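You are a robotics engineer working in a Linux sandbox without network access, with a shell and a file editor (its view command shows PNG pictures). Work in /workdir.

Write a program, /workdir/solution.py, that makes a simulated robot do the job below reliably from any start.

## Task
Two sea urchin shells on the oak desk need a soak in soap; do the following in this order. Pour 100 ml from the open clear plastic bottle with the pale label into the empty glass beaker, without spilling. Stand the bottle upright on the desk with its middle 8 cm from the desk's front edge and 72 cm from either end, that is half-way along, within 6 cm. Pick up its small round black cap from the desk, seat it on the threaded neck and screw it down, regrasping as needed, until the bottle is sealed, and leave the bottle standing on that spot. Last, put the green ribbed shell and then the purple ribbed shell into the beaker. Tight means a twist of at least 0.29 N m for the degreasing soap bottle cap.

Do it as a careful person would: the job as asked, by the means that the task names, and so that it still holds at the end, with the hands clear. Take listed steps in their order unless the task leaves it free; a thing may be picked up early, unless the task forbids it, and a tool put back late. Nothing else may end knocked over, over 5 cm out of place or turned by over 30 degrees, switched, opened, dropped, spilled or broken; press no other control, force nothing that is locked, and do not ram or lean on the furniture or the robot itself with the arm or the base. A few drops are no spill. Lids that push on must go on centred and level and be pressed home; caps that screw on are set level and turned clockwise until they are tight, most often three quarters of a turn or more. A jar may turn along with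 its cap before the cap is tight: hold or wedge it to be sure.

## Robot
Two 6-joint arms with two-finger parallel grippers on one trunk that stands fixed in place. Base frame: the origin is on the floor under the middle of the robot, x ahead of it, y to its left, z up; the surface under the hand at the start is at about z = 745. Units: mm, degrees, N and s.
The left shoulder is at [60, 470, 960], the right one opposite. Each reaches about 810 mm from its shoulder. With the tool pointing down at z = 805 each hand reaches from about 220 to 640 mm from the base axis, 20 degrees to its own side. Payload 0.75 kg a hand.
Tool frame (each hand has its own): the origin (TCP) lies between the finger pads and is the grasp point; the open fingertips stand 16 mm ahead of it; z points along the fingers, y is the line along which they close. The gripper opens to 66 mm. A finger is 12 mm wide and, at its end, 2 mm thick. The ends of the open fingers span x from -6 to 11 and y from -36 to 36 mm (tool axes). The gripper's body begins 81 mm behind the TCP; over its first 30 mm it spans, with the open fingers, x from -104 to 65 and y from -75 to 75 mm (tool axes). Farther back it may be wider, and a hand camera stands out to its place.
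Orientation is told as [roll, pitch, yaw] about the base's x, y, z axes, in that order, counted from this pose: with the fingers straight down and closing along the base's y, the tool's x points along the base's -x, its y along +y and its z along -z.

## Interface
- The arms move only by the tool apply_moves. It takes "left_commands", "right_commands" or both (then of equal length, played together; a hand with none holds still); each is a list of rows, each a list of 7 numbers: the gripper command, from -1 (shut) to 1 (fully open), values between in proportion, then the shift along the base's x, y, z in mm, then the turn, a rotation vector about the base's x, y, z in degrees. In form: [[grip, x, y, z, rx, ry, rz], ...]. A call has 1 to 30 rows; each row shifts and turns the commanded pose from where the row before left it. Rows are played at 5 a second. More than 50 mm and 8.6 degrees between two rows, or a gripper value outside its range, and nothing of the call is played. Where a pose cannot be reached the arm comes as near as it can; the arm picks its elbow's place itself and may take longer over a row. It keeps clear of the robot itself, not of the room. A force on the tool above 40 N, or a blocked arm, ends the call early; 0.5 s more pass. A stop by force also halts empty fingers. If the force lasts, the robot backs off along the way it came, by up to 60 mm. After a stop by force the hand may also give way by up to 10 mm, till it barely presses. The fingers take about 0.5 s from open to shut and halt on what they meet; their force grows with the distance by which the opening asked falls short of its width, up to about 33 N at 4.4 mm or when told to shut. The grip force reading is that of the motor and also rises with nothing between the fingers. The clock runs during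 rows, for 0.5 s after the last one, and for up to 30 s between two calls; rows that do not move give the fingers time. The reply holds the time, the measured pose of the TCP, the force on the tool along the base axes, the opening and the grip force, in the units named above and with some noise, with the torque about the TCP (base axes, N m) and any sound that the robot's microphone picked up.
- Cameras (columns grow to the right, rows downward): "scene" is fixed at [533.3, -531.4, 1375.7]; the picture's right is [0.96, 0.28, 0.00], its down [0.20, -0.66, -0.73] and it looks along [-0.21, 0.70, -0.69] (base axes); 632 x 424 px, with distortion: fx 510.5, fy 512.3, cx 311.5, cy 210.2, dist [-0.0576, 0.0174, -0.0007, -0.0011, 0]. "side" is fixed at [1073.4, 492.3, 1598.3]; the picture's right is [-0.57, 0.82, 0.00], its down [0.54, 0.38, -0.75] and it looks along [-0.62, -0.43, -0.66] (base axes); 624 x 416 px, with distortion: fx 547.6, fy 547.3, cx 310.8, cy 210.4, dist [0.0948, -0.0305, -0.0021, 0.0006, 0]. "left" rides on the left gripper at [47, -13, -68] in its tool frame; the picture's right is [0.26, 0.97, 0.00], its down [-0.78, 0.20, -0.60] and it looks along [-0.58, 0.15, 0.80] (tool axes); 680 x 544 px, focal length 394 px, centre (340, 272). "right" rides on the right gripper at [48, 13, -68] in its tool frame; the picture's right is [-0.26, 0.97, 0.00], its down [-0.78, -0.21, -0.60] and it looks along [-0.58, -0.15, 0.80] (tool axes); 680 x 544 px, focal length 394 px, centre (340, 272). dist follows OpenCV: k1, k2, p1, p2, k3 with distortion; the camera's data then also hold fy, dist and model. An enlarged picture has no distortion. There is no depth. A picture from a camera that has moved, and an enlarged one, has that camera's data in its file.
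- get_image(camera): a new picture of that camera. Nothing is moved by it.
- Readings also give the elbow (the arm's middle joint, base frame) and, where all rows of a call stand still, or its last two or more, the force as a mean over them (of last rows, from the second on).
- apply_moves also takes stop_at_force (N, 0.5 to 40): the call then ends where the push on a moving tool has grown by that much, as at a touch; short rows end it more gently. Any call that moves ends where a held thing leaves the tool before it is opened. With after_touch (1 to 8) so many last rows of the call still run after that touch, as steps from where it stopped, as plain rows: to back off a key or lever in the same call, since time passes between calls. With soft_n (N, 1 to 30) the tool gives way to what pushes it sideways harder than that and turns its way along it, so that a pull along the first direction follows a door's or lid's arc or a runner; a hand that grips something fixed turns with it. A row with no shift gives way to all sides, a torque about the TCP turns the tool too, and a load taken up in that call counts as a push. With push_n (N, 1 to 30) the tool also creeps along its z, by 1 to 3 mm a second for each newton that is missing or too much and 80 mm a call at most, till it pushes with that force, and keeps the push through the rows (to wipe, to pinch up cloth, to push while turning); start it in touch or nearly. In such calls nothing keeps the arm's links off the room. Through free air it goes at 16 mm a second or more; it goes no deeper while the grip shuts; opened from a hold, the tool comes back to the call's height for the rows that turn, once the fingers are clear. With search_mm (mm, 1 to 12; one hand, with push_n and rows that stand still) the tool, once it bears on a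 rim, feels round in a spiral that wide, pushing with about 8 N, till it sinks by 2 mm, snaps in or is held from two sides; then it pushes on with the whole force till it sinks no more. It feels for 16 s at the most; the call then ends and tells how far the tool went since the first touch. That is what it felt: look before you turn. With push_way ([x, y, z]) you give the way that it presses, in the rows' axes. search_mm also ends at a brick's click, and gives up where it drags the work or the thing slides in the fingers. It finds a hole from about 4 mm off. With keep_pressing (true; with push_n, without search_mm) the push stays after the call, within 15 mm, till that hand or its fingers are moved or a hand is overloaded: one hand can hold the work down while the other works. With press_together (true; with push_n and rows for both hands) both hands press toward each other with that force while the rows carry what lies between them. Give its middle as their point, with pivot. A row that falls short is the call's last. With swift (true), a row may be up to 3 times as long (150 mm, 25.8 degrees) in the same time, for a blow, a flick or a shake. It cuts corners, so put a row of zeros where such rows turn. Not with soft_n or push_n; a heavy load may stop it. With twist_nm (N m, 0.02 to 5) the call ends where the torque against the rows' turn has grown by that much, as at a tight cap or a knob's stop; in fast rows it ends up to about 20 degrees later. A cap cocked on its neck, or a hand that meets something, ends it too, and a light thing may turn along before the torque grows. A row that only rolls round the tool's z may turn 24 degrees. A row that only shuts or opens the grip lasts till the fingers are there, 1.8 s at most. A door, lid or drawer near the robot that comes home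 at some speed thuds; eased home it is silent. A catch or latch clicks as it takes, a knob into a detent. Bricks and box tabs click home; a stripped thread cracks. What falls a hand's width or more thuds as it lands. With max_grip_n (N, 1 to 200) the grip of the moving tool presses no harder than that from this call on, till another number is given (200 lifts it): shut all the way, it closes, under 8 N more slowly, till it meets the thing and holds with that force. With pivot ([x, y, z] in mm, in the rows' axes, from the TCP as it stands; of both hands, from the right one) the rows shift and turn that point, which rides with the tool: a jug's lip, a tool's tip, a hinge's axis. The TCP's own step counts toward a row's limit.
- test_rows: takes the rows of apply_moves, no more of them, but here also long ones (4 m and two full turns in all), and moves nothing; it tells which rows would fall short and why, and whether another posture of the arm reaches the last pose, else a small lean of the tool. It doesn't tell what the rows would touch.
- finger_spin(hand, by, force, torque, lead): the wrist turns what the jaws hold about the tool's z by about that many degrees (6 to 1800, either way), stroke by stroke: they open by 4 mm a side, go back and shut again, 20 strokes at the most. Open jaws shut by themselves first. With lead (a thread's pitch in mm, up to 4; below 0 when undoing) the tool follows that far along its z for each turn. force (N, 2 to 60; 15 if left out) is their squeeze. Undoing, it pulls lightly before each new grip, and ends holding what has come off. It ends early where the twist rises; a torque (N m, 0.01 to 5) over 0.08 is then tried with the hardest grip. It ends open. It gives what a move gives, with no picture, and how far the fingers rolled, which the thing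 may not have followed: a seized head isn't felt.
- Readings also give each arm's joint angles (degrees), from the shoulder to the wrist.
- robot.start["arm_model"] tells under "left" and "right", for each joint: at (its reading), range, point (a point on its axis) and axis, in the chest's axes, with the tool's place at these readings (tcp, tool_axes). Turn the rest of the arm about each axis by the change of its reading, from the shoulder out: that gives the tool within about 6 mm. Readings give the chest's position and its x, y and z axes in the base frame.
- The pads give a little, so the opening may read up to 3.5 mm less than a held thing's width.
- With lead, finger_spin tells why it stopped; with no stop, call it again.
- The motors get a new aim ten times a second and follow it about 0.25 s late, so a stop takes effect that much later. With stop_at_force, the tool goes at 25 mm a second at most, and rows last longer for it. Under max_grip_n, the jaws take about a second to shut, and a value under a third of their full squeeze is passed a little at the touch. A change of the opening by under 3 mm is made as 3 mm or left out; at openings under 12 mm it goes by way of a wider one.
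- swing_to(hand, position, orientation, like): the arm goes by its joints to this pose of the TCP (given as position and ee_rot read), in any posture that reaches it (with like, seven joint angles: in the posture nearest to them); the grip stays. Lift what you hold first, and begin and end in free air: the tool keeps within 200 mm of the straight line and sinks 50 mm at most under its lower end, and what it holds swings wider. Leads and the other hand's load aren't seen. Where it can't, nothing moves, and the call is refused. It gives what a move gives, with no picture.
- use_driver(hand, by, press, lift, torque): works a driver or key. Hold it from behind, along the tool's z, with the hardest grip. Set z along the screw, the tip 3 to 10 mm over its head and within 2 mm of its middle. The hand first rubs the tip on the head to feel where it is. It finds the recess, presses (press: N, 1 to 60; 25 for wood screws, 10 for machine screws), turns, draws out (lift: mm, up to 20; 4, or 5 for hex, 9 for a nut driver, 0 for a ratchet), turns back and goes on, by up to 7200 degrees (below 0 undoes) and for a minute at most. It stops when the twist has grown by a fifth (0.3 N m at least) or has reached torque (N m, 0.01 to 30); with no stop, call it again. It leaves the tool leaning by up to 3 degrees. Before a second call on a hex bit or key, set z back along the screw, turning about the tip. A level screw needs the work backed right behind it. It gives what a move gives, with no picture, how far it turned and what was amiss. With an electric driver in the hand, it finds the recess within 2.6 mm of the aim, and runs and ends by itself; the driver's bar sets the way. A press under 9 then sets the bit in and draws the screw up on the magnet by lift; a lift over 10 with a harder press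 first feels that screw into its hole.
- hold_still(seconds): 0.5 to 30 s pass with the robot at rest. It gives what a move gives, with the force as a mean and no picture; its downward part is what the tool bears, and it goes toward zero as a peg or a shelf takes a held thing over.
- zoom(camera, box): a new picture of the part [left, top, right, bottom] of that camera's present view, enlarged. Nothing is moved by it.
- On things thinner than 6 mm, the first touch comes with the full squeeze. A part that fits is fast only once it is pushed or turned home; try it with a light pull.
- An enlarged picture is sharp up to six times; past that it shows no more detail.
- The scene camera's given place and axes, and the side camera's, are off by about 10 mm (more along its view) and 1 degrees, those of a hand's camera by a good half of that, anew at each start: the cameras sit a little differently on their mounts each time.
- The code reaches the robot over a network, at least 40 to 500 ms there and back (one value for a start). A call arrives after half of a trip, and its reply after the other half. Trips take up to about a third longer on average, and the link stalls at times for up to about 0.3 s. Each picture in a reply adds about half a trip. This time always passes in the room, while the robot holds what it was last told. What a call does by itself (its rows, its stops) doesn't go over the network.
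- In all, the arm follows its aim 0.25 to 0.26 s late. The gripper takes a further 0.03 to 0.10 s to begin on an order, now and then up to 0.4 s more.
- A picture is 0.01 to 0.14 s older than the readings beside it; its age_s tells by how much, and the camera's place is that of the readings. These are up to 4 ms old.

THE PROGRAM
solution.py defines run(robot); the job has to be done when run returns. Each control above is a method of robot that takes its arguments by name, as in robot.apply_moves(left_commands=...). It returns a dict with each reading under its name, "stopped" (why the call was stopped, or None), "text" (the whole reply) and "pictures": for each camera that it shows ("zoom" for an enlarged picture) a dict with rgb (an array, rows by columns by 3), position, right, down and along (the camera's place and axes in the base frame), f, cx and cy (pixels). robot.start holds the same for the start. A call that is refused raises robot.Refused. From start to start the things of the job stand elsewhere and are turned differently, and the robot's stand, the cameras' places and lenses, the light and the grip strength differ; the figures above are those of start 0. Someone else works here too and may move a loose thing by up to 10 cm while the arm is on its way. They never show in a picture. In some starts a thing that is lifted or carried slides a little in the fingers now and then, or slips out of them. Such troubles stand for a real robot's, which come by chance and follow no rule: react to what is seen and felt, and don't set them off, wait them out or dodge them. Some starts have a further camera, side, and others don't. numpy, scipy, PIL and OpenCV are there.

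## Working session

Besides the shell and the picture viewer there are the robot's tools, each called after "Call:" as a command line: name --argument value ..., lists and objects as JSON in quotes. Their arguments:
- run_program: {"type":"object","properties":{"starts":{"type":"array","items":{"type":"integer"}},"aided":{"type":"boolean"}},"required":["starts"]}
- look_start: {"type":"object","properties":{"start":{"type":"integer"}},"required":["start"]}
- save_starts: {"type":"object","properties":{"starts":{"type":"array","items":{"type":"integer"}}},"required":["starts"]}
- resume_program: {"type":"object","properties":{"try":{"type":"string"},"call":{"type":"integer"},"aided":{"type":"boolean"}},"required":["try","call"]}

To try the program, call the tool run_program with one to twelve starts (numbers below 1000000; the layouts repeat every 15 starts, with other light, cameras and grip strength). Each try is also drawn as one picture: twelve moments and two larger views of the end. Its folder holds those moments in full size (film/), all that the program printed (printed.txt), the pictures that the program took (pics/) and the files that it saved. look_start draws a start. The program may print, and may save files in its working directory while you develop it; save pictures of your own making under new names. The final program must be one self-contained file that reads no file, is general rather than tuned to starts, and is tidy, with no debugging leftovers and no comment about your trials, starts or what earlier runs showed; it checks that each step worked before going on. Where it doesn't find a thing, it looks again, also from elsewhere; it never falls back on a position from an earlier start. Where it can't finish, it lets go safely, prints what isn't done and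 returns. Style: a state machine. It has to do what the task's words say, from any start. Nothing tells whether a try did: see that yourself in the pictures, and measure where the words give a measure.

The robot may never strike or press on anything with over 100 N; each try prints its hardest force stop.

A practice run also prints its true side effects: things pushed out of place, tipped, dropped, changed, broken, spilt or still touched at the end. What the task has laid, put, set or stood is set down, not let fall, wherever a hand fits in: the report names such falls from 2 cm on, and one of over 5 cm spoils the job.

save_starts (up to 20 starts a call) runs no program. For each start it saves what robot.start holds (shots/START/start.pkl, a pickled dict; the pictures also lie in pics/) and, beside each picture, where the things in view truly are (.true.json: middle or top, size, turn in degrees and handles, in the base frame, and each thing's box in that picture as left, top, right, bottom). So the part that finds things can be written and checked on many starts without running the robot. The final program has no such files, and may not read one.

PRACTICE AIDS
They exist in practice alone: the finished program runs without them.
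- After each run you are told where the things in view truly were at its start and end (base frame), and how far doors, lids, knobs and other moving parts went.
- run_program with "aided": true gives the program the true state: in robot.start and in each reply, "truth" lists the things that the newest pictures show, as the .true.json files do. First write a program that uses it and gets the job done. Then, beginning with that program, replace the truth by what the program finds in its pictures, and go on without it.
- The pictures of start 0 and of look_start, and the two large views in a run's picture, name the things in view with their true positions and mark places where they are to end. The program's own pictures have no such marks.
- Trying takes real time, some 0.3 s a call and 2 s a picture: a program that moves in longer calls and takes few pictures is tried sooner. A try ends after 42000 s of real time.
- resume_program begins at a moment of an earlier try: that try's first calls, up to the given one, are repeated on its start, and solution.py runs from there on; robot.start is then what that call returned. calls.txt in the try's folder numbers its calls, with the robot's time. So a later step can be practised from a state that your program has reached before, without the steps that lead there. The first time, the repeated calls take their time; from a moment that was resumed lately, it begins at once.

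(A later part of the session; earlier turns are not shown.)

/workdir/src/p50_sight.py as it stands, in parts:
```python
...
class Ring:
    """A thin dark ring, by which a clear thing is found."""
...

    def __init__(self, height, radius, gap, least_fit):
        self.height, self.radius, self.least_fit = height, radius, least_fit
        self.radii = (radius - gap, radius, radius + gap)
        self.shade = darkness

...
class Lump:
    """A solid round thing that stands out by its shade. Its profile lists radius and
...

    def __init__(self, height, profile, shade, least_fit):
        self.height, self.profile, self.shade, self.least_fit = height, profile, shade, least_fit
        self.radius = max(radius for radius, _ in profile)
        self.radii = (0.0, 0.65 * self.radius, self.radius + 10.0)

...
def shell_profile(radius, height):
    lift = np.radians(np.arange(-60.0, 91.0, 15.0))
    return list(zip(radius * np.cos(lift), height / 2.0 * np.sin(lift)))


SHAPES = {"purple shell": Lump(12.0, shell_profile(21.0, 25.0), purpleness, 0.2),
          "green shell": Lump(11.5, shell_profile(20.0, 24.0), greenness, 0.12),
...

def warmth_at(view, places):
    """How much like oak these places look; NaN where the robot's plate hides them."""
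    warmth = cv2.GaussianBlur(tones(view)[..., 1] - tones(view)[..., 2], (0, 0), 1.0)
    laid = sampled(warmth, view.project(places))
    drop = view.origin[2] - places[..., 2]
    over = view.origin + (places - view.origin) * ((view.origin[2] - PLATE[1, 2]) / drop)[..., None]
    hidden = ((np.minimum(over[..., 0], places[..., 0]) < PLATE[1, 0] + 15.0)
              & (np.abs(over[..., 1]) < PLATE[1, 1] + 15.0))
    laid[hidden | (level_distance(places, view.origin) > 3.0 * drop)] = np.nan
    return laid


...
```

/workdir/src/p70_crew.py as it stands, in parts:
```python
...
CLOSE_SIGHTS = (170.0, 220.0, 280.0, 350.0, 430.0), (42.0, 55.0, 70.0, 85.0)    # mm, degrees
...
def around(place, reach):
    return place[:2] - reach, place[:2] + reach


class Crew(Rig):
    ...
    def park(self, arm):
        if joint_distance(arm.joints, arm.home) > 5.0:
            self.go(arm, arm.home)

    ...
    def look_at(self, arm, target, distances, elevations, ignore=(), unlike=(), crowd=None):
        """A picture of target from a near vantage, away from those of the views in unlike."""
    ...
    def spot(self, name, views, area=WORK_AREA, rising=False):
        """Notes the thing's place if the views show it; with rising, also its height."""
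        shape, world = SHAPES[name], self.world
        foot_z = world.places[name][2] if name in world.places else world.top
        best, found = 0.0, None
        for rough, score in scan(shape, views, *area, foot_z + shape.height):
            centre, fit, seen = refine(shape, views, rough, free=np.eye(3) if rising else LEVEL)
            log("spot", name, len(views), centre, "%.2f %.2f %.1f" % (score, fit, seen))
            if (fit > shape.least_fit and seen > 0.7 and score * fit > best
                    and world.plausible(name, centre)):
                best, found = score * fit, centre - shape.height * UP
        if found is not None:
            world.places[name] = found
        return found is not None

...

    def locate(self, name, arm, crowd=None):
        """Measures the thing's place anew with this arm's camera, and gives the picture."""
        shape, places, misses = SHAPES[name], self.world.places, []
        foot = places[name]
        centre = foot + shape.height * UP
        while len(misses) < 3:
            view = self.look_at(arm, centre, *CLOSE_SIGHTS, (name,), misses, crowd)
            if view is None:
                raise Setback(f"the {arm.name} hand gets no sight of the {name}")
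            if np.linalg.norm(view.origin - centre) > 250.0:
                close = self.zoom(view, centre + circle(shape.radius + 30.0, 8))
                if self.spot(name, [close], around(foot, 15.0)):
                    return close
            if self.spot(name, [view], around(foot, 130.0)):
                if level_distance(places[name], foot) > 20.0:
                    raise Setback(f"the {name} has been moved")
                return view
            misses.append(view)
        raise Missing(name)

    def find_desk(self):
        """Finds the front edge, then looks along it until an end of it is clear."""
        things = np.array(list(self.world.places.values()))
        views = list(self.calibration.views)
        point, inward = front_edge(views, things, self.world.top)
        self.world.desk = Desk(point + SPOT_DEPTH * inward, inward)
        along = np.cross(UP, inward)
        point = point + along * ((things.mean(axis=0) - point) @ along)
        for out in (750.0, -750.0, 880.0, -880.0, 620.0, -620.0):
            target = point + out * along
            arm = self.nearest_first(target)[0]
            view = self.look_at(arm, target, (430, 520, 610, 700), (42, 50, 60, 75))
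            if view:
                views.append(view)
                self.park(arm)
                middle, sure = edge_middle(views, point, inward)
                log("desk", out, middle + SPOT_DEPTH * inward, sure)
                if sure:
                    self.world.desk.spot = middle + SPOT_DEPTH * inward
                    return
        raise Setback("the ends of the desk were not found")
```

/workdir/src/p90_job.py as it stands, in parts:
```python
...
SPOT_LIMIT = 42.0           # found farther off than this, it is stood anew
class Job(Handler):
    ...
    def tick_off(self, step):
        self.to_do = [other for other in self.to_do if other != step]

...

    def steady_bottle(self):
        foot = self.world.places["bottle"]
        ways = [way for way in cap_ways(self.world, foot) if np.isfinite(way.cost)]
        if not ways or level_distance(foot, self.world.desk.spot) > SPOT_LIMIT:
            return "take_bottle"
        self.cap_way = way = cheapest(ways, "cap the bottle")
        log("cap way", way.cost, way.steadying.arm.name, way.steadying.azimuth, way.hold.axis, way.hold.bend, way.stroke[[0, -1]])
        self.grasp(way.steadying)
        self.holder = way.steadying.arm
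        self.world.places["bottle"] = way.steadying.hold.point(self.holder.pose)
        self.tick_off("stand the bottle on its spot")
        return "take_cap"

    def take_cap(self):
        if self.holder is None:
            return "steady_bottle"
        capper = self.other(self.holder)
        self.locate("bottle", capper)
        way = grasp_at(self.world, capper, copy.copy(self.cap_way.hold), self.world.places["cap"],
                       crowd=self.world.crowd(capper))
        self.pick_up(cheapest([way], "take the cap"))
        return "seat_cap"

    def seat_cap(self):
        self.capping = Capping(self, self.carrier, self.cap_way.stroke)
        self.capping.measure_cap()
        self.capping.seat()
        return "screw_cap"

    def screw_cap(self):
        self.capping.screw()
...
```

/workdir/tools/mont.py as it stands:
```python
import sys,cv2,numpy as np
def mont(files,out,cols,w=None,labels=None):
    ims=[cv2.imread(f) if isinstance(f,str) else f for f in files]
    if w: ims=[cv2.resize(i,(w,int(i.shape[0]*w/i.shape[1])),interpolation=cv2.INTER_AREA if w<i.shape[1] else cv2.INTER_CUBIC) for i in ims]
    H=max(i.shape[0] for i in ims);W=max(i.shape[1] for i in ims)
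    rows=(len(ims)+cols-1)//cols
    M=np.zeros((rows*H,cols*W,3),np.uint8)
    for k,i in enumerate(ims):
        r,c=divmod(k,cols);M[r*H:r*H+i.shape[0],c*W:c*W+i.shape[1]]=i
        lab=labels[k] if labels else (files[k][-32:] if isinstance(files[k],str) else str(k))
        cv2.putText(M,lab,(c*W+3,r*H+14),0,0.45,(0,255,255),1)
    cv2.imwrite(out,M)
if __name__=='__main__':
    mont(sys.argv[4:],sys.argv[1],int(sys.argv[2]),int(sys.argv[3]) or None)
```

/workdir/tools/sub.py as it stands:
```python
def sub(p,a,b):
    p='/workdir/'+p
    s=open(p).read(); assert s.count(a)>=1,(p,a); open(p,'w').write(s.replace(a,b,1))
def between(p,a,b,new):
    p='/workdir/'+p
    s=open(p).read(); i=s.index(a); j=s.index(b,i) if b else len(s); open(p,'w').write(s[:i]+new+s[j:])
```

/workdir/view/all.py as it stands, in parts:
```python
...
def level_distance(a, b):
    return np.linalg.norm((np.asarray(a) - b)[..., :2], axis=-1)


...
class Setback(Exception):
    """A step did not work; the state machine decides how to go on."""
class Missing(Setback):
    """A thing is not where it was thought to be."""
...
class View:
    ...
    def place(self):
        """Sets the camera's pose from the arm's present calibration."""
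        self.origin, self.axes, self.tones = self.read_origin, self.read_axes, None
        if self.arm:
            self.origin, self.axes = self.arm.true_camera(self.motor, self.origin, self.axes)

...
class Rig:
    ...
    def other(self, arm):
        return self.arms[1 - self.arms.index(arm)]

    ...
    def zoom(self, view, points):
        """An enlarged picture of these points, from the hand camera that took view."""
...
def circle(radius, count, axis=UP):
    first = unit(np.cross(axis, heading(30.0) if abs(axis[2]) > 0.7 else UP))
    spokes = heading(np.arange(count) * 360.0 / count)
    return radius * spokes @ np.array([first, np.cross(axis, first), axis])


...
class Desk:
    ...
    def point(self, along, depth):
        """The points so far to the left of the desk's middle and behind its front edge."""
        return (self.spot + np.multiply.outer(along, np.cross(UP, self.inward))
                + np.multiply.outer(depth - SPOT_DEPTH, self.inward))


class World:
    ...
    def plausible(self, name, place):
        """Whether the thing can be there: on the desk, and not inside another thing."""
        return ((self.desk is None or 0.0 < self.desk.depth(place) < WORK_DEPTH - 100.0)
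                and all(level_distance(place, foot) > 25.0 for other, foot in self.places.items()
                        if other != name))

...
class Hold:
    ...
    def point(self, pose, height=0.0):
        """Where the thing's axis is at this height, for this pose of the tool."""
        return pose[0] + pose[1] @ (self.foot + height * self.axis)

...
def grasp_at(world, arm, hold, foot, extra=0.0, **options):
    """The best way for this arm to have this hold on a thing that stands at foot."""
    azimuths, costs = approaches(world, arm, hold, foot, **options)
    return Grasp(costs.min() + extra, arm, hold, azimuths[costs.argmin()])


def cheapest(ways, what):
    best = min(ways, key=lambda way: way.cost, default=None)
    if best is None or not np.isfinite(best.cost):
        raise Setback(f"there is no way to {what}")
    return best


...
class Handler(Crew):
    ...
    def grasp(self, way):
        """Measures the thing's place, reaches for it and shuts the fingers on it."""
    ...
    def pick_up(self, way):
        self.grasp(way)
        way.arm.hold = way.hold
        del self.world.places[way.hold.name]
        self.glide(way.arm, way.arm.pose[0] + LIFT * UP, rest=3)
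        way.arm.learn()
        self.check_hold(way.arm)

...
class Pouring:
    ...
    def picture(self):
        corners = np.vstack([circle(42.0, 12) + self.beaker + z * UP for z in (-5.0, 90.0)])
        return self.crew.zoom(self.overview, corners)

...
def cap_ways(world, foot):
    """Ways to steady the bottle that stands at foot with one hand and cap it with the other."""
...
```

```bash
cd /workdir && cat runs/017_start1/out.txt | cut -c1-220 | tail -70; ls runs/017_start1 runs/017_start1/pics | head -80; cat solution.py
```

```text
## take_bottle call 3 t 9
spot beaker 1 [502.75 349.45 840.82] 0.21 0.48 1.0
spot bottle 1 [389.2   91.1  887.33] 0.35 0.65 1.0
confirm bottle 1 [ 0.55  0.08 -1.61] 0.56 1.0
confirm bottle 2 [ 1.3 -1.  -0.9] 0.63 2.0
confirm bottle 1 [-0.07 -0.04  0.12] 0.67 1.0
squeeze bottle 54.2 26.6
ring lifted [-1.2  0.7 -0. ] 0.37 0.2 54.2 {(397.0, 90.0, 851.0): {'yaw': 48.0, 'tilt': 1}, (380.0, 320.0, 753.0): {'yaw': -90.0, 'tilt': 0}}
## aim_bottle call 23 t 44
ring carried [-5.6  3.6 -0. ] 0.00 0.0 53.5 {(535.0, 446.0, 858.0): {'yaw': 81.0, 'tilt': 1}, (380.0, 320.0, 753.0): {'yaw': -90.0, 'tilt': 0}}
spot beaker 1 [501.8  352.   840.82] 0.43 0.79 1.0
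watcher sees [-0.95  2.55  0.  ]
ring tilted [-5.3  2.  -0. ] 0.02 0.2 53.5 {(533.0, 438.0, 870.0): {'yaw': 90.0, 'tilt': 66}, (380.0, 320.0, 753.0): {'yaw': -90.0, 'tilt': 0}}
confirm beaker 1 [ 0.1 -0.8  0. ] 0.80 1.0
backdrop 77.72119
## pour call 44 t 84
  read 20
  read 39
  read 46
  read 46
first gush 89.0 45.765
  read 81
  read 99
  read 92
  read 92
tip 94.4235 96.5 3 91.53
  read 113
  read 119
  read 111
  read 109
tip 95.2705 101.9235 1 109.3275
end read 111.87
ring poured [ 2.3 -1.9  0. ] 0.01 0.3 53.3 {(536.0, 446.0, 860.0): {'yaw': 81.0, 'tilt': 2}, (380.0, 320.0, 753.0): {'yaw': -90.0, 'tilt': 0}}
## stand_bottle call 119 t 159
## steady_bottle call 128 t 185
cap way 18.146968017440486 right 79.88720401556674 [-0.14  0.   -0.99] 1.0 [ -52.26 -142.26]
spot bottle 1 [366.8  192.81 887.93] 0.29 0.65 1.0
confirm bottle 1 [ 0.75  0.65 -1.71] 0.54 1.0
confirm bottle 2 [ 0.9  0.9 -1.6] 0.61 2.0
confirm bottle 1 [-0.48  0.16  0.04] 0.53 1.0
squeeze bottle 54.6 26.4
## take_cap call 149 t 226
spot bottle 1 [361.96 146.26 887.26] 0.14 0.19 1.0
spot bottle 1 [381.71 146.76 887.26] 0.12 0.23 1.0
spot bottle 1 [484.66 132.46 887.26] 0.11 0.21 1.0
SETBACK in take_cap: the bottle has been moved
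## take_cap call 154 t 237
spot bottle 1 [348.51 118.71 887.26] 0.14 0.24 1.0
spot bottle 1 [383.26 136.16 887.26] 0.12 0.28 1.0
spot bottle 1 [504.41 231.11 887.26] 0.11 0.20 0.9
SETBACK in take_cap: the bottle has been moved
## take_cap call 159 t 248
spot bottle 1 [342.86  93.41 887.26] 0.13 0.22 1.0
spot bottle 1 [372.16 135.36 887.26] 0.12 0.12 1.0
spot bottle 1 [336.96 151.81 887.26] 0.12 0.14 1.0
SETBACK in take_cap: the bottle has been moved
## take_cap call 164 t 259
SETBACK in take_cap: the left hand gets no sight of the bottle
## take_cap call 165 t 261
SETBACK in take_cap: the left hand gets no sight of the bottle
runs/017_start1:
calls.txt
cp_159.10.pkl
cp_185.20.pkl
cp_226.30.pkl
cp_237.00.pkl
cp_248.00.pkl
cp_259.40.pkl
cp_260.70.pkl
cp_43.80.pkl
cp_8.90.pkl
cp_83.50.pkl
film
film.png
kept.pkl
out.txt
pics
printed.txt
solution.py

runs/017_start1/pics:
000_left.json
000_left.png
000_right.json
000_right.png
000_scene.json
000_scene.png
000_side.json
000_side.png
007_left.json
007_left.png
011_left.json
011_left.png
014_left.json
014_left.png
022_left.json
022_left.png
027_left.json
027_left.png
028_scene.json
028_scene.png
033_left.json
033_left.png
034_scene.json
034_scene.png
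037_right.json
037_right.png
038_zoom.json
038_zoom.png
044_left.json
044_left.png
045_scene.json
045_scene.png
046_right.json
046_right.png
047_zoom.json
047_zoom.png
052_right.json
052_right.png
053_zoom.json
053_zoom.png
057_zoom.json
057_zoom.png
059_zoom.json
059_zoom.png
061_zoom.json
061_zoom.png
064_zoom.json
064_zoom.png
066_zoom.json
066_zoom.png
068_zoom.json
068_zoom.png
070_zoom.json
070_zoom.png
073_zoom.json
073_zoom.png
075_zoom.json
075_zoom.png
077_zoom.json
import sys; sys.path.insert(0,'/workdir/dev')
import lib
def run(robot): lib.dev_run(robot)
```

```bash
cd /workdir && tail -22 runs/017_start1/calls.txt | cut -c1-150; ls runs/017_start1/pics | grep png | tail -8; python3 tools/mont.py view/m.png 2 1300 $(ls runs/017_start1/pics/*.png | tail -4)
```

```text
150 230.3 s apply_moves
151 230.5 s get_image
152 232.2 s apply_moves
153 235.7 s apply_moves
154 237.0 s hold_still
155 241.0 s apply_moves
156 241.3 s get_image
157 242.9 s apply_moves
158 246.7 s apply_moves
159 248.0 s hold_still
160 252.2 s apply_moves
161 252.5 s get_image
162 254.1 s apply_moves
163 258.1 s apply_moves
164 259.4 s hold_still
165 260.7 s hold_still
166 262.6 s apply_moves
167 265.8 s apply_moves
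168 268.1 s apply_moves
169 269.7 s apply_moves
170 272.7 s apply_moves
171 274.0 s apply_moves
135_left.png
136_scene.png
155_right.png
162_right.png
168_right.png
178_left.png
184_left.png
190_left.png
```

View /workdir/view/m.png

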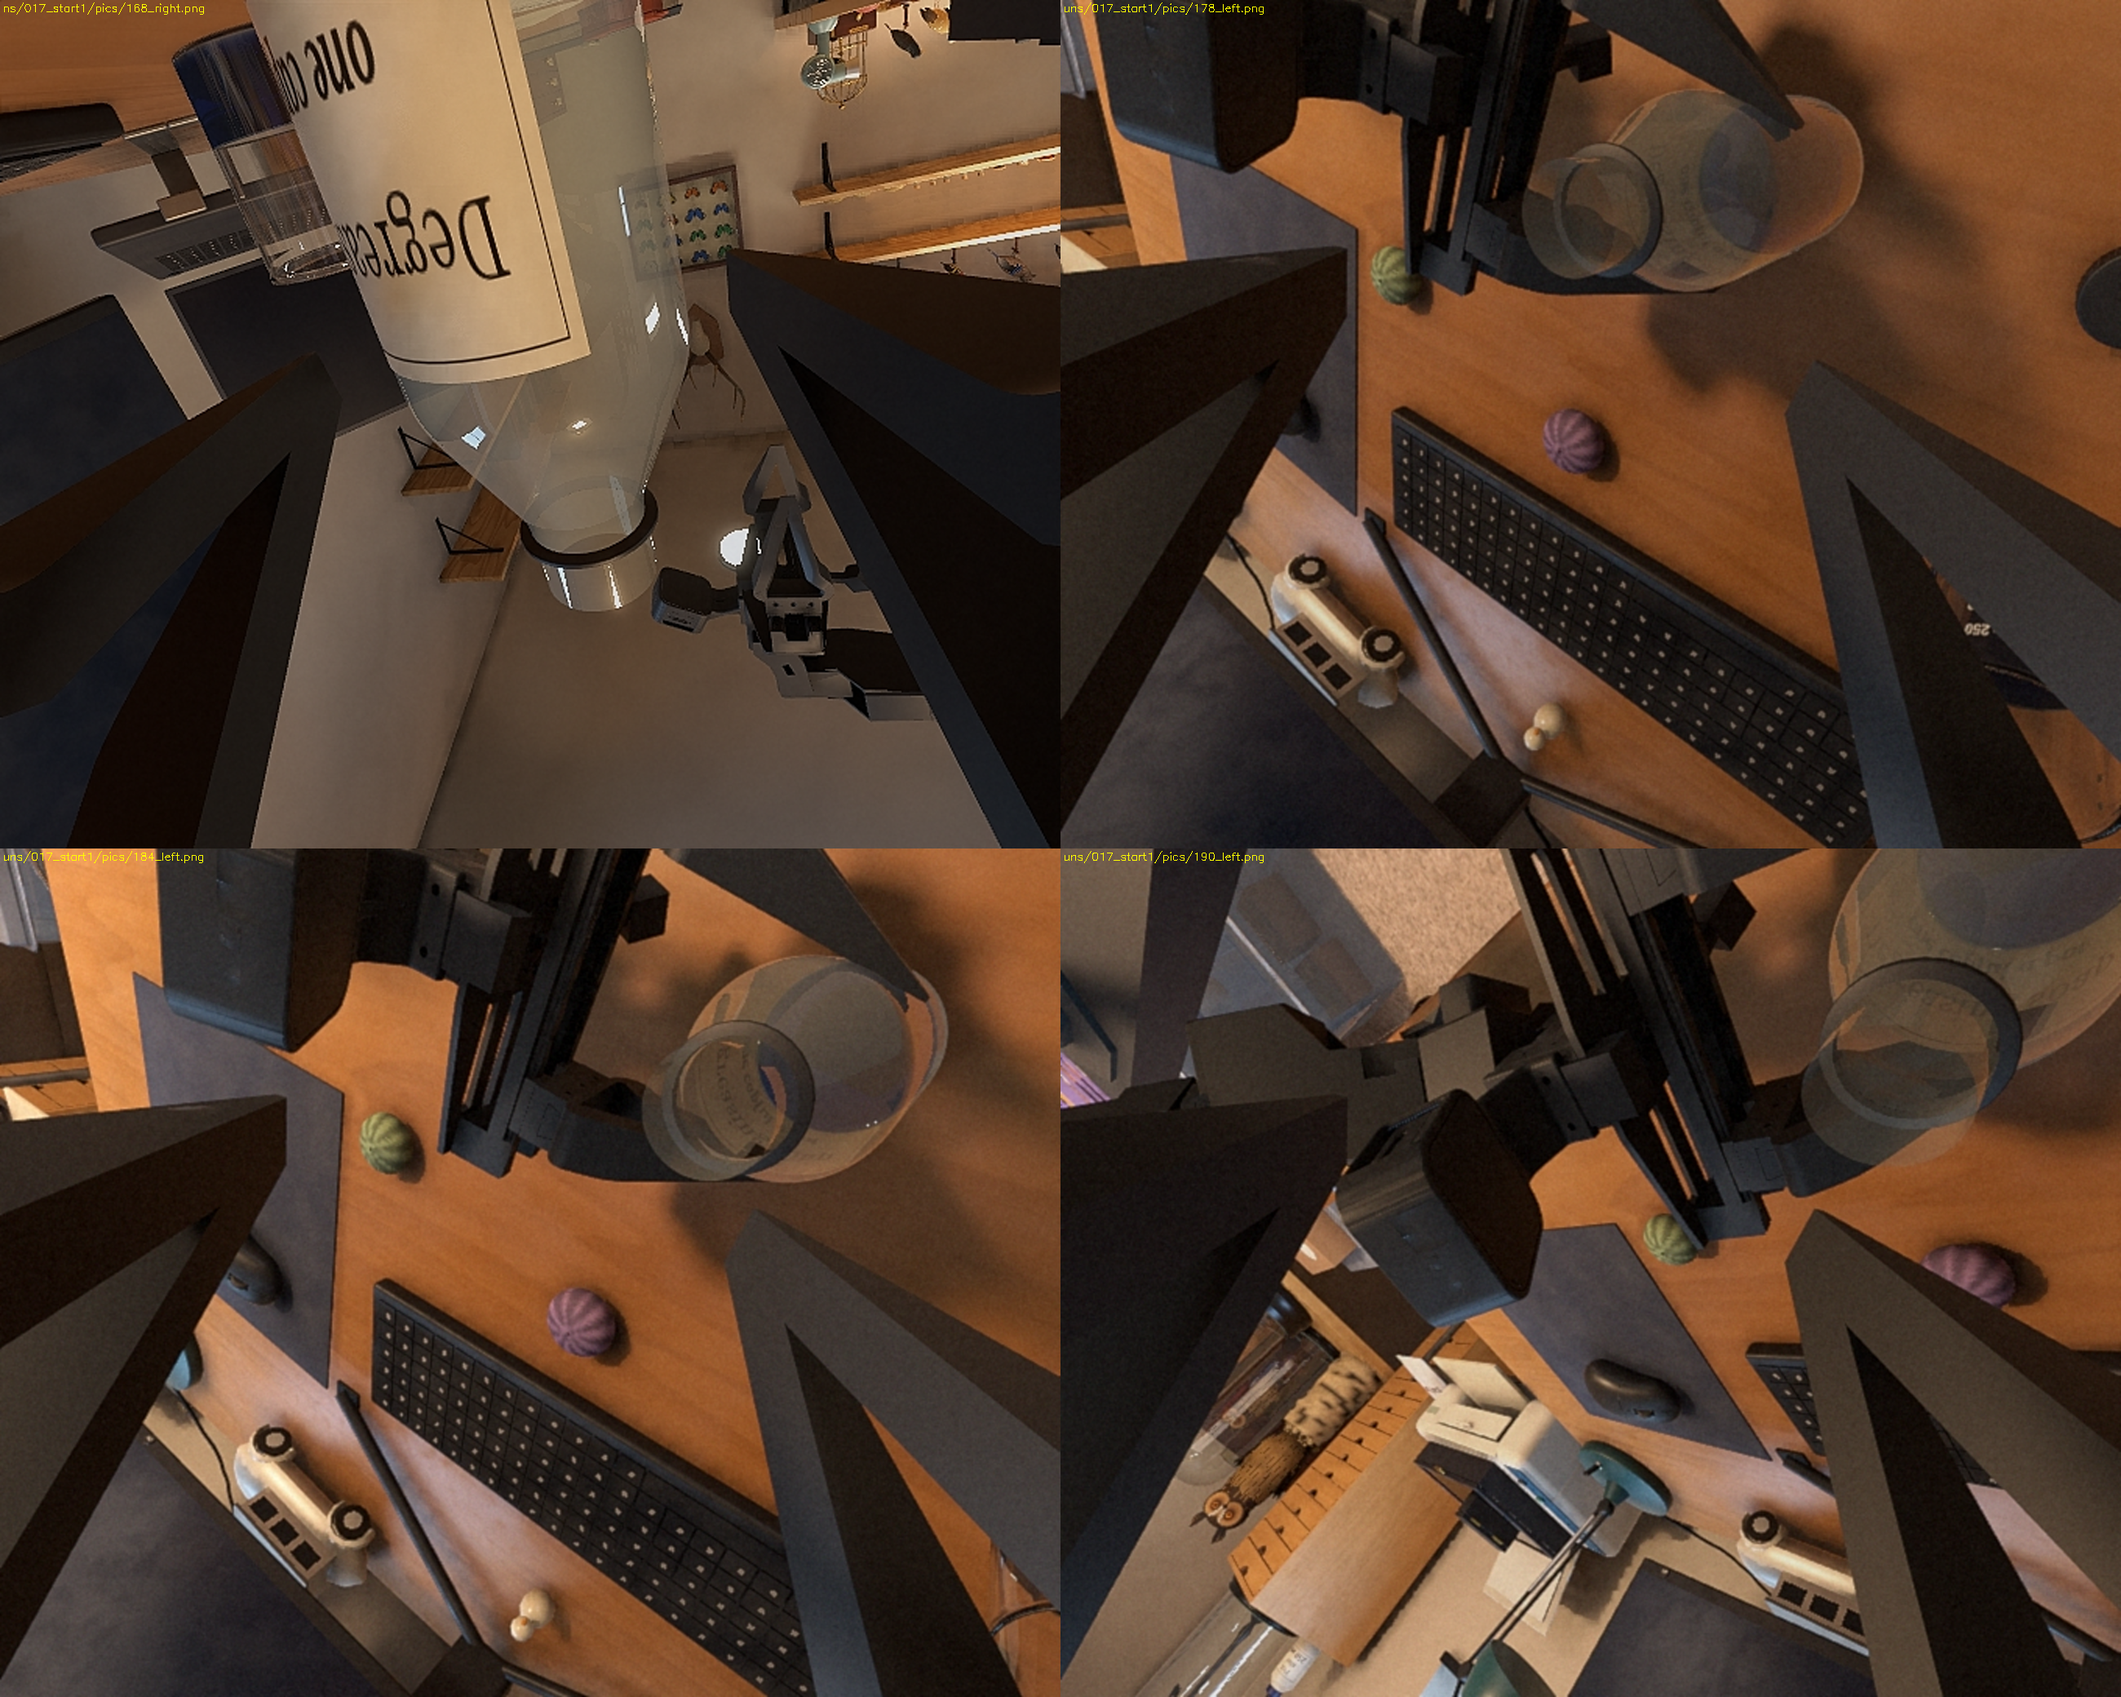

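```bash
cd /workdir && grep -n -A40 "cap way" runs/016_start1/out.txt | cut -c1-260 | head -60; ls runs/016_start1 | head -50
```

```text
23:cap way 18.053581687187858 right 79.92735262007662 [-0.14  0.   -0.99] 1.0 [ -52.58 -142.58]
24-spot bottle 1 [364.27 190.86 887.93] 0.32 0.65 1.0
25-confirm bottle 1 [ 0.94  0.55 -1.67] 0.54 1.0
26-confirm bottle 2 [ 0.9  0.8 -1.5] 0.61 2.0
27-squeeze bottle 54.6 26.2
28-spot bottle 1 [364.67 189.64 886.23] 0.11 0.27 1.0
29-spot bottle 1 [487.62 274.79 886.23] 0.11 0.21 1.0
30-spot bottle 1 [345.97 119.74 886.23] 0.10 0.17 1.0
31-spot cap 1 [371.67 320.65 753.15] 1.42 0.44 1.0
32-spot cap 1 [487.52 348.15 753.15] 1.02 0.18 1.0
33-confirm cap 1 [-0.29  0.1  -0.3 ] 0.45 1.0
34-confirm cap 1 [-0.43  0.2   0.  ] 0.44 1.0
35-squeeze cap 33.0 13.1
36-cap in hand [0.05 0.27 2.4 ] 0.606574467250279 0.6458333333333334
37-neck [-0.7  0.5  0. ] 0.2693505837367131 1.0
38-over t 256 [-0.01  0.4   2.04] az -53 F [-9.41 10.24 -2.08] M [-0.35 -0.24  0.07] w 33.0 None {(370.0, 191.0, 914.0): {'yaw': -117.0, 'tilt': 1}}
39-seated t 260 [  0.34  -1.3  -11.39] az -53 F [ 3.9  -1.51 10.33] M [0.38 0.28 0.06] w 32.8 None {(371.0, 189.0, 902.0): {'yaw': -113.0, 'tilt': 1}}
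40-turned t 265 [  0.2   -1.88 -12.56] az -140 F [-12.6   9.9   1.8] M [-0.31 -0.21  0.17] w 32.8 None {(372.0, 189.0, 901.0): {'yaw': 160.0, 'tilt': 0}}
41-total 87.59276226438192
42-squeeze cap 32.3 27.0
43-turned t 288 [  1.23  -0.43 -13.29] az -140 F [-11.3  11.1   6.4] M [-0.23  0.05  0.16] w 32.3 None {(371.0, 189.0, 900.0): {'yaw': 74.0, 'tilt': 1}}
44-total 174.68059389506664
45-squeeze cap 31.9 27.0
46-turned t 303 [  0.2   -1.26 -14.89] az -139 F [-6.   6.2  7.3] M [0.   0.17 0.57] w 31.9 None {(371.0, 189.0, 899.0): {'yaw': -11.0, 'tilt': 1}}
47-total 260.63776407108037
48-squeeze cap 32.3 26.7
49-turned t 319 [  1.9   -1.93 -15.32] az -75 F [ 6.2 -4.7  6.3] M [ 0.17  0.66 -0.41] w 31.9 stopped in row 8 (left hand): the torque grew by the amount asked; the commanded pose is now the measured one {(373.0, 188.0, 899.0): {'yaw': -23.0, 'tilt': 0}}
50-total 282.89900918964133
51-shell way green shell left 8.131162317716107 [-0.53  0.   -0.85] None
52-spot beaker 1 [559.85 311.8  840.82] 0.12 0.17 1.0
53-spot beaker 1 [504.85 349.7  840.82] 0.12 0.25 1.0
54-spot beaker 1 [571.75 292.95 840.82] 0.11 0.11 1.0
55-spot green shell 1 [499.35 -51.33 757.43] 0.85 0.26 1.0
56-confirm green shell 1 [ 0.03  0.49 -0.76] 0.22 1.0
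57-confirm green shell 1 [-0.65  1.08  0.  ] 0.24 1.0
58-squeeze green shell 39.7 5.1
59-confirm beaker 1 [-1.1 -0.8  0. ] 0.38 0.8
60-release [  1.93  -0.52 102.3 ] [ 0.  0. -1.] {(514.0, 347.0, 838.0): {'yaw': -65.0, 'tilt': 32}, (555.0, 114.0, 757.0): {'yaw': 70.0, 'tilt': 0}}
61-released 44.5 {(512.0, 348.0, 781.0): {'yaw': -60.0, 'tilt': 1}, (555.0, 114.0, 757.0): {'yaw': 70.0, 'tilt': 0}}
62-shell way purple shell left 2.6666666666666665 [-0.28  0.   -0.96] None
63-spot beaker 1 [501.7  348.9  840.82] 0.23 0.51 1.0
afterg.png
calls.txt
caphand.png
film
film.png
hoverg.png
kept.pkl
neck.png
out.txt
pics
printed.txt
solution.py
tight.png
```

```bash
cd /workdir && python3 tools/mont.py view/m.png 2 800 runs/016_start1/neck.png runs/016_start1/tight.png runs/016_start1/caphand.png runs/016_start1/afterg.png
```

```text
(no output)
```

View /workdir/view/m.png

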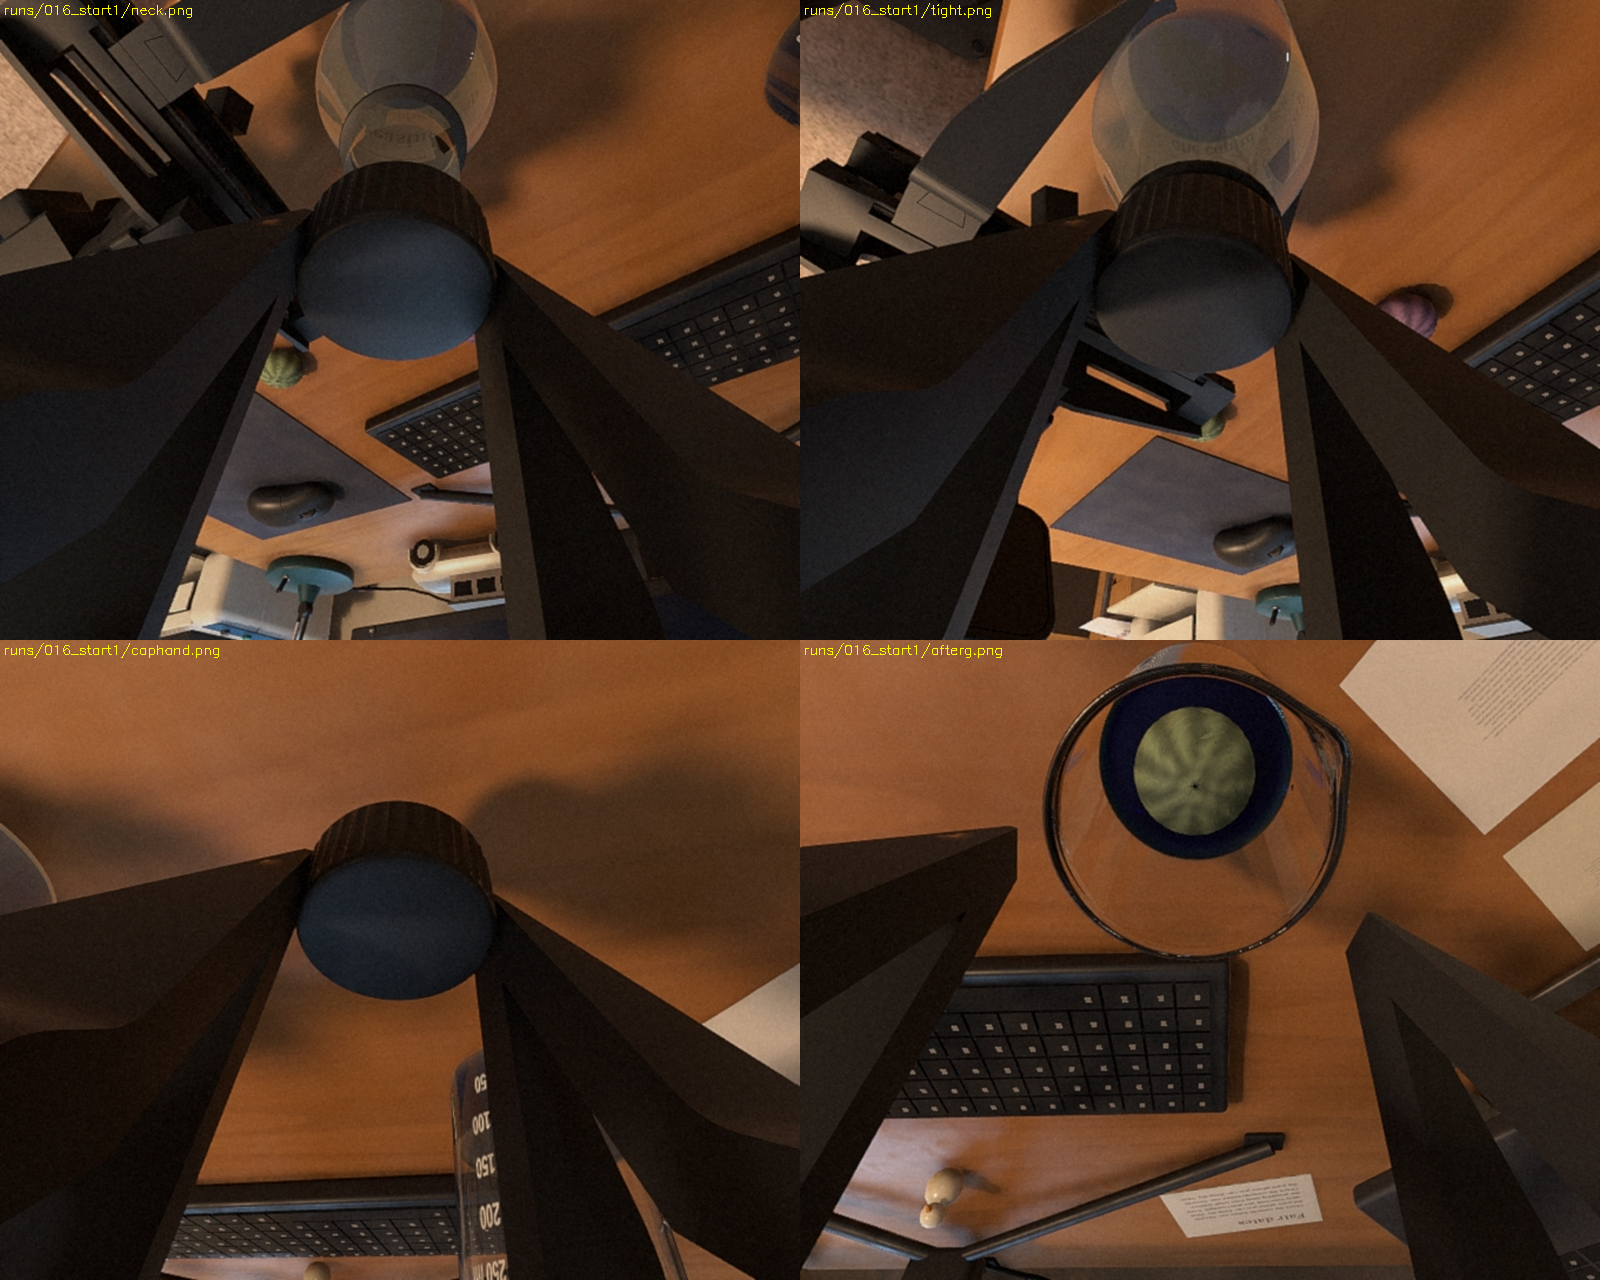

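```bash
cd /workdir/tools && python3 - <<'EOF'
from sub import sub, between
sub('src/p50_sight.py','''    def __init__(self, height, radius, gap, least_fit):
        self.height, self.radius, self.least_fit = height, radius, least_fit
''','''    def __init__(self, height, radius, gap, fits):
        self.height, self.radius = height, radius
        self.least_fit, self.sure_fit = fits    # under sure_fit, one picture is not enough
''')
sub('src/p50_sight.py','''    def __init__(self, height, profile, shade, least_fit):
        self.height, self.profile, self.shade, self.least_fit = height, profile, shade, least_fit
''','''    def __init__(self, height, profile, shade, fits):
        self.height, self.profile, self.shade = height, profile, shade
        self.least_fit, self.sure_fit = fits
''')
between('src/p50_sight.py','SHAPES = {','def warmth_at','''SHAPES = {"purple shell": Lump(12.0, shell_profile(21.0, 25.0), purpleness, (0.2, 0.25)),
          "green shell": Lump(11.5, shell_profile(20.0, 24.0), greenness, (0.12, 0.16)),
          "cap": Lump(8.0, [(17.0, -8.0), (17.0, 8.0)], blackness, (0.27, 0.35)),
          "bottle": Ring(142.0, 15.3, 2.6, (0.2, 0.4)),
          "beaker": Ring(94.3, 34.8, 2.8, (0.12, 0.32))}


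''')
EOF
cat sub.py; sed -n 150,165p ../src/p50_sight.py
```

```text
def sub(p,a,b):
    p='/workdir/'+p
    s=open(p).read(); assert s.count(a)>=1,(p,a); open(p,'w').write(s.replace(a,b,1))
def between(p,a,b,new):
    p='/workdir/'+p
    s=open(p).read(); i=s.index(a); j=s.index(b,i) if b else len(s); open(p,'w').write(s[:i]+new+s[j:])
    return list(zip(radius * np.cos(lift), height / 2.0 * np.sin(lift)))


SHAPES = {"purple shell": Lump(12.0, shell_profile(21.0, 25.0), purpleness, (0.2, 0.25)),
          "green shell": Lump(11.5, shell_profile(20.0, 24.0), greenness, (0.12, 0.16)),
          "cap": Lump(8.0, [(17.0, -8.0), (17.0, 8.0)], blackness, (0.27, 0.35)),
          "bottle": Ring(142.0, 15.3, 2.6, (0.2, 0.4)),
          "beaker": Ring(94.3, 34.8, 2.8, (0.12, 0.32))}


def warmth_at(view, places):
    """How much like oak these places look; NaN where the robot's plate hides them."""
    warmth = cv2.GaussianBlur(tones(view)[..., 1] - tones(view)[..., 2], (0, 0), 1.0)
    laid = sampled(warmth, view.project(places))
    drop = view.origin[2] - places[..., 2]
    over = view.origin + (places - view.origin) * ((view.origin[2] - PLATE[1, 2]) / drop)[..., None]
```

```bash
cd /workdir/tools && python3 - <<'EOF'
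from sub import sub, between
sub('src/p70_crew.py','''            if (fit > shape.least_fit and seen > 0.7 and score * fit > best
                    and world.plausible(name, centre)):''','''            if (fit > (shape.least_fit if seen > 1.5 else shape.sure_fit) and seen > 0.7
                    and score * fit > best and world.plausible(name, centre)):''')
between('src/p70_crew.py','    def locate(','    def find_desk','''    def locate(self, name, arm, crowd=None):
        """Measures the thing's place anew with this arm's camera, and gives the picture."""
        shape, places, views = SHAPES[name], self.world.places, []
        foot = places[name]
        centre, area = foot + shape.height * UP, around(foot, 130.0)
        while len(views) < 3:
            view = self.look_at(arm, centre, *CLOSE_SIGHTS, (name,), views, crowd)
            if view is None:
                raise Setback(f"the {arm.name} hand gets no sight of the {name}")
            if np.linalg.norm(view.origin - centre) > 250.0:
                close = self.zoom(view, centre + circle(shape.radius + 30.0, 8))
                if self.spot(name, [close], around(foot, 15.0)):
                    return close
            views.append(view)
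            if self.spot(name, [view], area) or (len(views) > 1 and self.spot(name, views, area)):
                if level_distance(places[name], foot) > 20.0:
                    raise Setback(f"the {name} has been moved")
                return view
        raise Missing(name)

''')
between('src/p90_job.py','    def steady_bottle(','    def seat_cap','''    def steady_bottle(self):
        """One hand takes hold of the standing bottle, after the other has measured its place."""
        places = self.world.places
        ways = [way for way in cap_ways(self.world, places["bottle"]) if np.isfinite(way.cost)]
        if not ways or level_distance(places["bottle"], self.world.desk.spot) > SPOT_LIMIT:
            return "take_bottle"
        self.cap_way = way = cheapest(ways, "cap the bottle")
        log("cap way", way.cost, way.steadying.arm.name, way.steadying.azimuth, way.hold.axis, way.hold.bend, way.stroke[[0, -1]])
        holder = way.steadying.arm
        self.locate("bottle", self.other(holder))
        seen = places["bottle"]
        self.park(self.other(holder))
        self.grasp(way.steadying)
        log("holder less capper", places["bottle"] - seen, way.steadying.hold.point(holder.pose) - seen)
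        if level_distance(places["bottle"], seen) < 7.0:
            places["bottle"] = np.r_[seen[:2], places["bottle"][2]]
        self.holder = holder
        self.tick_off("stand the bottle on its spot")
        return "take_cap"

    def take_cap(self):
        if self.holder is None:
            return "steady_bottle"
        capper = self.other(self.holder)
        way = grasp_at(self.world, capper, copy.copy(self.cap_way.hold), self.world.places["cap"],
                       crowd=self.world.crowd(capper))
        self.pick_up(cheapest([way], "take the cap"))
        return "seat_cap"

''')
EOF
cd ../dev && python3 -c "import lib"
```

```text
(no output)
```

Call:
resume_program --try "017_start1" --call 128 --aided true

```text
start 1: the program ran to its end; ended at 564 s after 199 calls; force stops 0; side effects: none; picture: runs/018_start1/film.png
truly, at the start (base frame, mm): degreasing soap bottle middle [397.0, 89.0, 824.0], turned 49.0 degrees; lab beaker middle [510.0, 349.0, 792.0], turned -56.0 degrees; desk top top [640.0, 210.0, 745.0], turned -90.0 degrees; sea urchin shell middle [506.0, -53.0, 757.0], turned -96.0 degrees; sea urchin shell middle [555.0, 114.0, 757.0], turned 70.0 degrees; degreasing soap bottle cap middle [380.0, 320.0, 753.0], turned -90.0 degrees; folded invoice middle [435.0, 505.0, 745.0], its own corners [[321.0, 534.0, 745.0], [490.0, 401.0, 745.0], [549.0, 476.0, 745.0], [380.0, 609.0, 745.0]], 100% lying open; leaflet middle [510.0, 585.0, 745.0], its own corners [[406.0, 617.0, 745.0], [559.0, 488.0, 745.0], [614.0, 553.0, 745.0], [461.0, 682.0, 745.0]], 100% lying open; earbud case lid middle [389.0, 700.0, 765.0], turned to -0.0 degrees (shut 0.0, open 110.0)
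truly, at the end (base frame, mm): degreasing soap bottle middle [371.0, 180.0, 824.0], turned 17.0 degrees; lab beaker middle [510.0, 349.0, 792.0], turned -56.0 degrees; desk top top [640.0, 210.0, 745.0], turned -90.0 degrees; sea urchin shell middle [506.0, -53.0, 757.0], turned -96.0 degrees; sea urchin shell middle [555.0, 114.0, 757.0], turned 70.0 degrees; degreasing soap bottle cap middle [371.0, 180.0, 898.0], turned -64.0 degrees; folded invoice middle [435.0, 505.0, 745.0], its own corners [[321.0, 534.0, 745.0], [490.0, 401.0, 745.0], [549.0, 476.0, 745.0], [380.0, 609.0, 745.0]], 100% lying open; earbud case lid middle [389.0, 700.0, 765.0], turned to -0.0 degrees (shut 0.0, open 110.0); leaflet middle [510.0, 585.0, 745.0], its own corners [[406.0, 617.0, 745.0], [559.0, 488.0, 745.0], [614.0, 553.0, 745.0], [461.0, 682.0, 745.0]], 100% lying open; earbud case middle [390.0, 700.0, 753.0], turned -78.0 degrees
truly, parts that move: earbud case lid turns from 0 (shut) to 110 (open) degrees: -0 at the start, -0 to -0 on the way, -0 at the end; laptop lid turns from 0 (shut) to 125 (open) degrees: 97 at the start, 97 to 97 on the way, 97 at the end; laptop power button slides from 0 (shut) to 3 (open) mm: -0 at the start, -0 to -0 on the way, -0 at the end
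Setback in screw_cap: the cap has slipped out of the fingers
Setback in screw_cap: the cap was not found
Setback in take_cap: there is no way to take the cap
Setback in take_cap: there is no way to take the cap
Setback in take_cap: there is no way to take the cap
Setback in take_cap: there is no way to take the cap
Setback in take_cap: there is no way to take the cap
Not done: screw the cap down; put the green shell into the beaker; put the purple shell into the beaker
```

```bash
cd /workdir; cat runs/018_start1/out.txt | cut -c1-700 | head -40; python3 -c "
import pickle,sys
sys.path.insert(0,'dev')
" ; grep -c . runs/018_start1/calls.txt
```

```text
## steady_bottle call 129 t 186
cap way 18.146968017440486 right 79.88720401556674 [-0.14  0.   -0.99] 1.0 [ -52.26 -142.26]
spot bottle 1 [367.4  191.96 887.93] 0.33 0.62 1.0
spot bottle 1 [367.   192.61 887.93] 0.28 0.65 1.0
confirm bottle 1 [ 0.44  0.76 -1.72] 0.54 1.0
confirm bottle 2 [ 0.5  1.1 -1.6] 0.61 2.0
confirm bottle 1 [-0.16 -0.06  0.22] 0.54 1.0
squeeze bottle 54.6 26.4
holder less capper [ 0.1   1.75 -1.6 ] [ 0.32  2.29 -0.32]
## take_cap call 152 t 234
spot cap 1 [371.8  320.62 753.15] 1.41 0.43 1.0
confirm cap 1 [-0.06  0.16 -0.09] 0.45 1.0
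confirm cap 1 [0.07 0.1  0.  ] 0.45 1.0
confirm cap 1 [-0.27  0.1  -0.28] 0.43 1.0
squeeze cap 33.0 12.8
## seat_cap call 164 t 256
cap in hand [0.72 0.38 2.  ] 0.58689820425851 0.6458333333333334
neck [-0.6 -0.8  0. ] 0.2517496622525729 1.0
over t 278 [0.3  0.25 4.39] az -52 F [-3.12  3.15  0.72] M [-0.23 -0.4   0.  ] w 33.0 None {(374.0, 192.0, 916.0): {'yaw': -117.0, 'tilt': 0}}
seated t 281 [  1.29  -0.67 -10.22] az -52 F [ 3.94 -2.01 10.24] M [ 0.38  0.44 -0.02] w 33.0 None {(374.0, 191.0, 902.0): {'yaw': -116.0, 'tilt': 1}}
## screw_cap call 181 t 283
-84/-84:0.02,-0.06 -112/-112:0.02,0.14 -140/-140:0.09,-0.03
turned t 289 [ -0.69  -1.36 -11.12] az -140 F [-12.    9.6   0.3] M [-0.42 -0.27  0.16] w 33.0 None {(375.0, 191.0, 901.0): {'yaw': 156.0, 'tilt': 0}}
squeeze cap 32.3 27.2
-84/-84:0.04,-0.06 -112/-112:0.06,0.19 -140/-140:0.19,-0.06
turned t 306 [  0.32  -0.33 -12.57] az -140 F [-10.9  11.    1.7] M [-0.16 -0.2   0.23] w 32.1 None {(375.0, 191.0, 900.0): {'yaw': 70.0, 'tilt': 1}}
squeeze cap 32.3 27.0
-56/-56:0.05,-0.06 -60/-60:0.03,0.01 -64/-64:0.02,0.17 -68/-68:-0.03,0.16 -72/-72:0.00,-0.12 -76/-75:0.07,0.07 -80/-80:0.03,0.11 -84/-84:-0.00,0.05 -88/-88:-0.02,-0.15 -92/-92:0.05,0.10 -96/-96:0.11,0.10 -100/-100:0.03,0.05 -104/-104:0.08,0.14 -108/-107:0.16,0.15 -112/-112:-0.00,0.14 -116/-116:0.18,0.16 -120/-120:0.01,0.07 -124/-123:0.23,0.15 -128/-127:0.30,0.12 -132/-131:0.39,0.28 -136/-135:0.49,0.29 -140/-138:0.53,0.27
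turned t 338 [  0.11  -0.97 -13.46] az -138 F [-11.4   7.   -0.5] M [-0.29 -0.26  0.59] w 32.3 None {(374.0, 190.0, 899.0): {'yaw': -15.0, 'tilt': 1}}
squeeze cap 32.5 27.1
-56/-54:0.45,0.17 -60/-58:0.59,0.51 -64/-62:0.57,0.47 -68/-65:0.63,0.52 -72/-70:0.60,0.43 -76/-74:0.46,0.37 -80/-78:0.57,0.37 -84/-81:0.67,0.51 -88/-86:0.61,0.58 -92/-90:0.61,0.38 -96/-94:0.50,0.35 -100/-98:0.45,0.46 -104/-102:0.48,0.41 -108/-106:0.43,0.45 -112/-110:0.53,0.49 -116/-113:0.70,0.65 -120/-117:0.65,0.77 -124/-122:0.36,0.62 -128/-126:0.49,0.59 -132/-129:0.56,0.71 -136/-134:0.27,0.41 -140/-137:0.60,0.55
turned t 373 [  6.4    4.93 -14.07] az -137 F [-5.9 11.3 -0.2] M [-0.38 -0.25  0.66] w 29.8 None {(371.0, 188.0, 899.0): {'yaw': -32.0, 'tilt': 1}}
squeeze cap 32.1 26.7
SETBACK in screw_cap: the cap has slipped out of the fingers
spot cap 1 [549.82 122.4  753.93] 1.01 0.27 1.0
spot cap 1 [549.82 122.4  753.93] 1.01 0.27 1.0
spot cap 1 [548.15 121.12 753.93] 0.86 0.20 1.0
spot cap 1 [422.07 136.78 753.93] 0.57 0.15 1.0
spot cap 1 [484.93 349.82 753.93] 0.56 0.27 1.0
spot cap 2 [549.23 122.27 753.93] 0.89 0.24 2.0
327
```

```bash
cd /workdir && ls -l --time-style=full-iso runs/018_start1 | cut -c30-; ls -l --time-style=full-iso runs/017_start1 | cut -c30- | grep cp_; ls -l --time-style=full-iso src/p90_job.py; tail -n +41 runs/018_start1/out.txt | cut -c1-200 | tail -12
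```

```text
301 1970-01-01 00:00:00.000000000 +0000 calls.txt
051 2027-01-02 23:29:11.659831926 +0000 cp_186.50.pkl
848 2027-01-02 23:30:45.611048856 +0000 cp_234.40.pkl
812 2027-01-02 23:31:52.176326918 +0000 cp_256.40.pkl
585 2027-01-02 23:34:03.988363892 +0000 cp_282.70.pkl
054 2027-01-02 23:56:33.897101141 +0000 cp_541.80.pkl
055 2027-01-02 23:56:36.706412883 +0000 cp_543.00.pkl
054 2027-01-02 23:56:39.564573543 +0000 cp_544.20.pkl
052 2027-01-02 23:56:43.223911985 +0000 cp_545.40.pkl
053 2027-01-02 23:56:47.128479692 +0000 cp_546.70.pkl
096 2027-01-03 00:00:27.105207134 +0000 film
017 1970-01-01 00:00:00.000000000 +0000 film.png
436 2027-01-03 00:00:02.249206226 +0000 kept.pkl
587 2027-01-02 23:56:47.128479692 +0000 out.txt
096 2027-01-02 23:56:08.589183049 +0000 pics
474 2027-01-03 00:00:02.245206226 +0000 printed.txt
 92 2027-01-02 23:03:07.070079142 +0000 solution.py
9155 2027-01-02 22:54:13.323369226 +0000 cp_159.10.pkl
8021 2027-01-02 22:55:51.782674238 +0000 cp_185.20.pkl
8813 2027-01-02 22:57:09.212286342 +0000 cp_226.30.pkl
8810 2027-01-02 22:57:38.309003108 +0000 cp_237.00.pkl
8812 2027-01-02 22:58:10.113428482 +0000 cp_248.00.pkl
8809 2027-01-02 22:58:42.150538793 +0000 cp_259.40.pkl
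8811 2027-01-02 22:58:45.574168719 +0000 cp_260.70.pkl
8016 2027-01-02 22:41:19.148838251 +0000 cp_43.80.pkl
7977 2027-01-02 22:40:10.394862769 +0000 cp_8.90.pkl
5175 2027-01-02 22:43:12.618684307 +0000 cp_83.50.pkl
-rw-r--r-- 1 agent agent 10641 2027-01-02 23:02:22.979762270 +0000 src/p90_job.py
spot cap 3 [549.52 120.92 753.93] 1.00 0.18 2.6
SETBACK in screw_cap: the cap was not found
## take_cap call 317 t 542
SETBACK in take_cap: there is no way to take the cap
## take_cap call 318 t 543
SETBACK in take_cap: there is no way to take the cap
## take_cap call 319 t 544
SETBACK in take_cap: there is no way to take the cap
## take_cap call 320 t 545
SETBACK in take_cap: there is no way to take the cap
## take_cap call 321 t 547
SETBACK in take_cap: there is no way to take the cap
```

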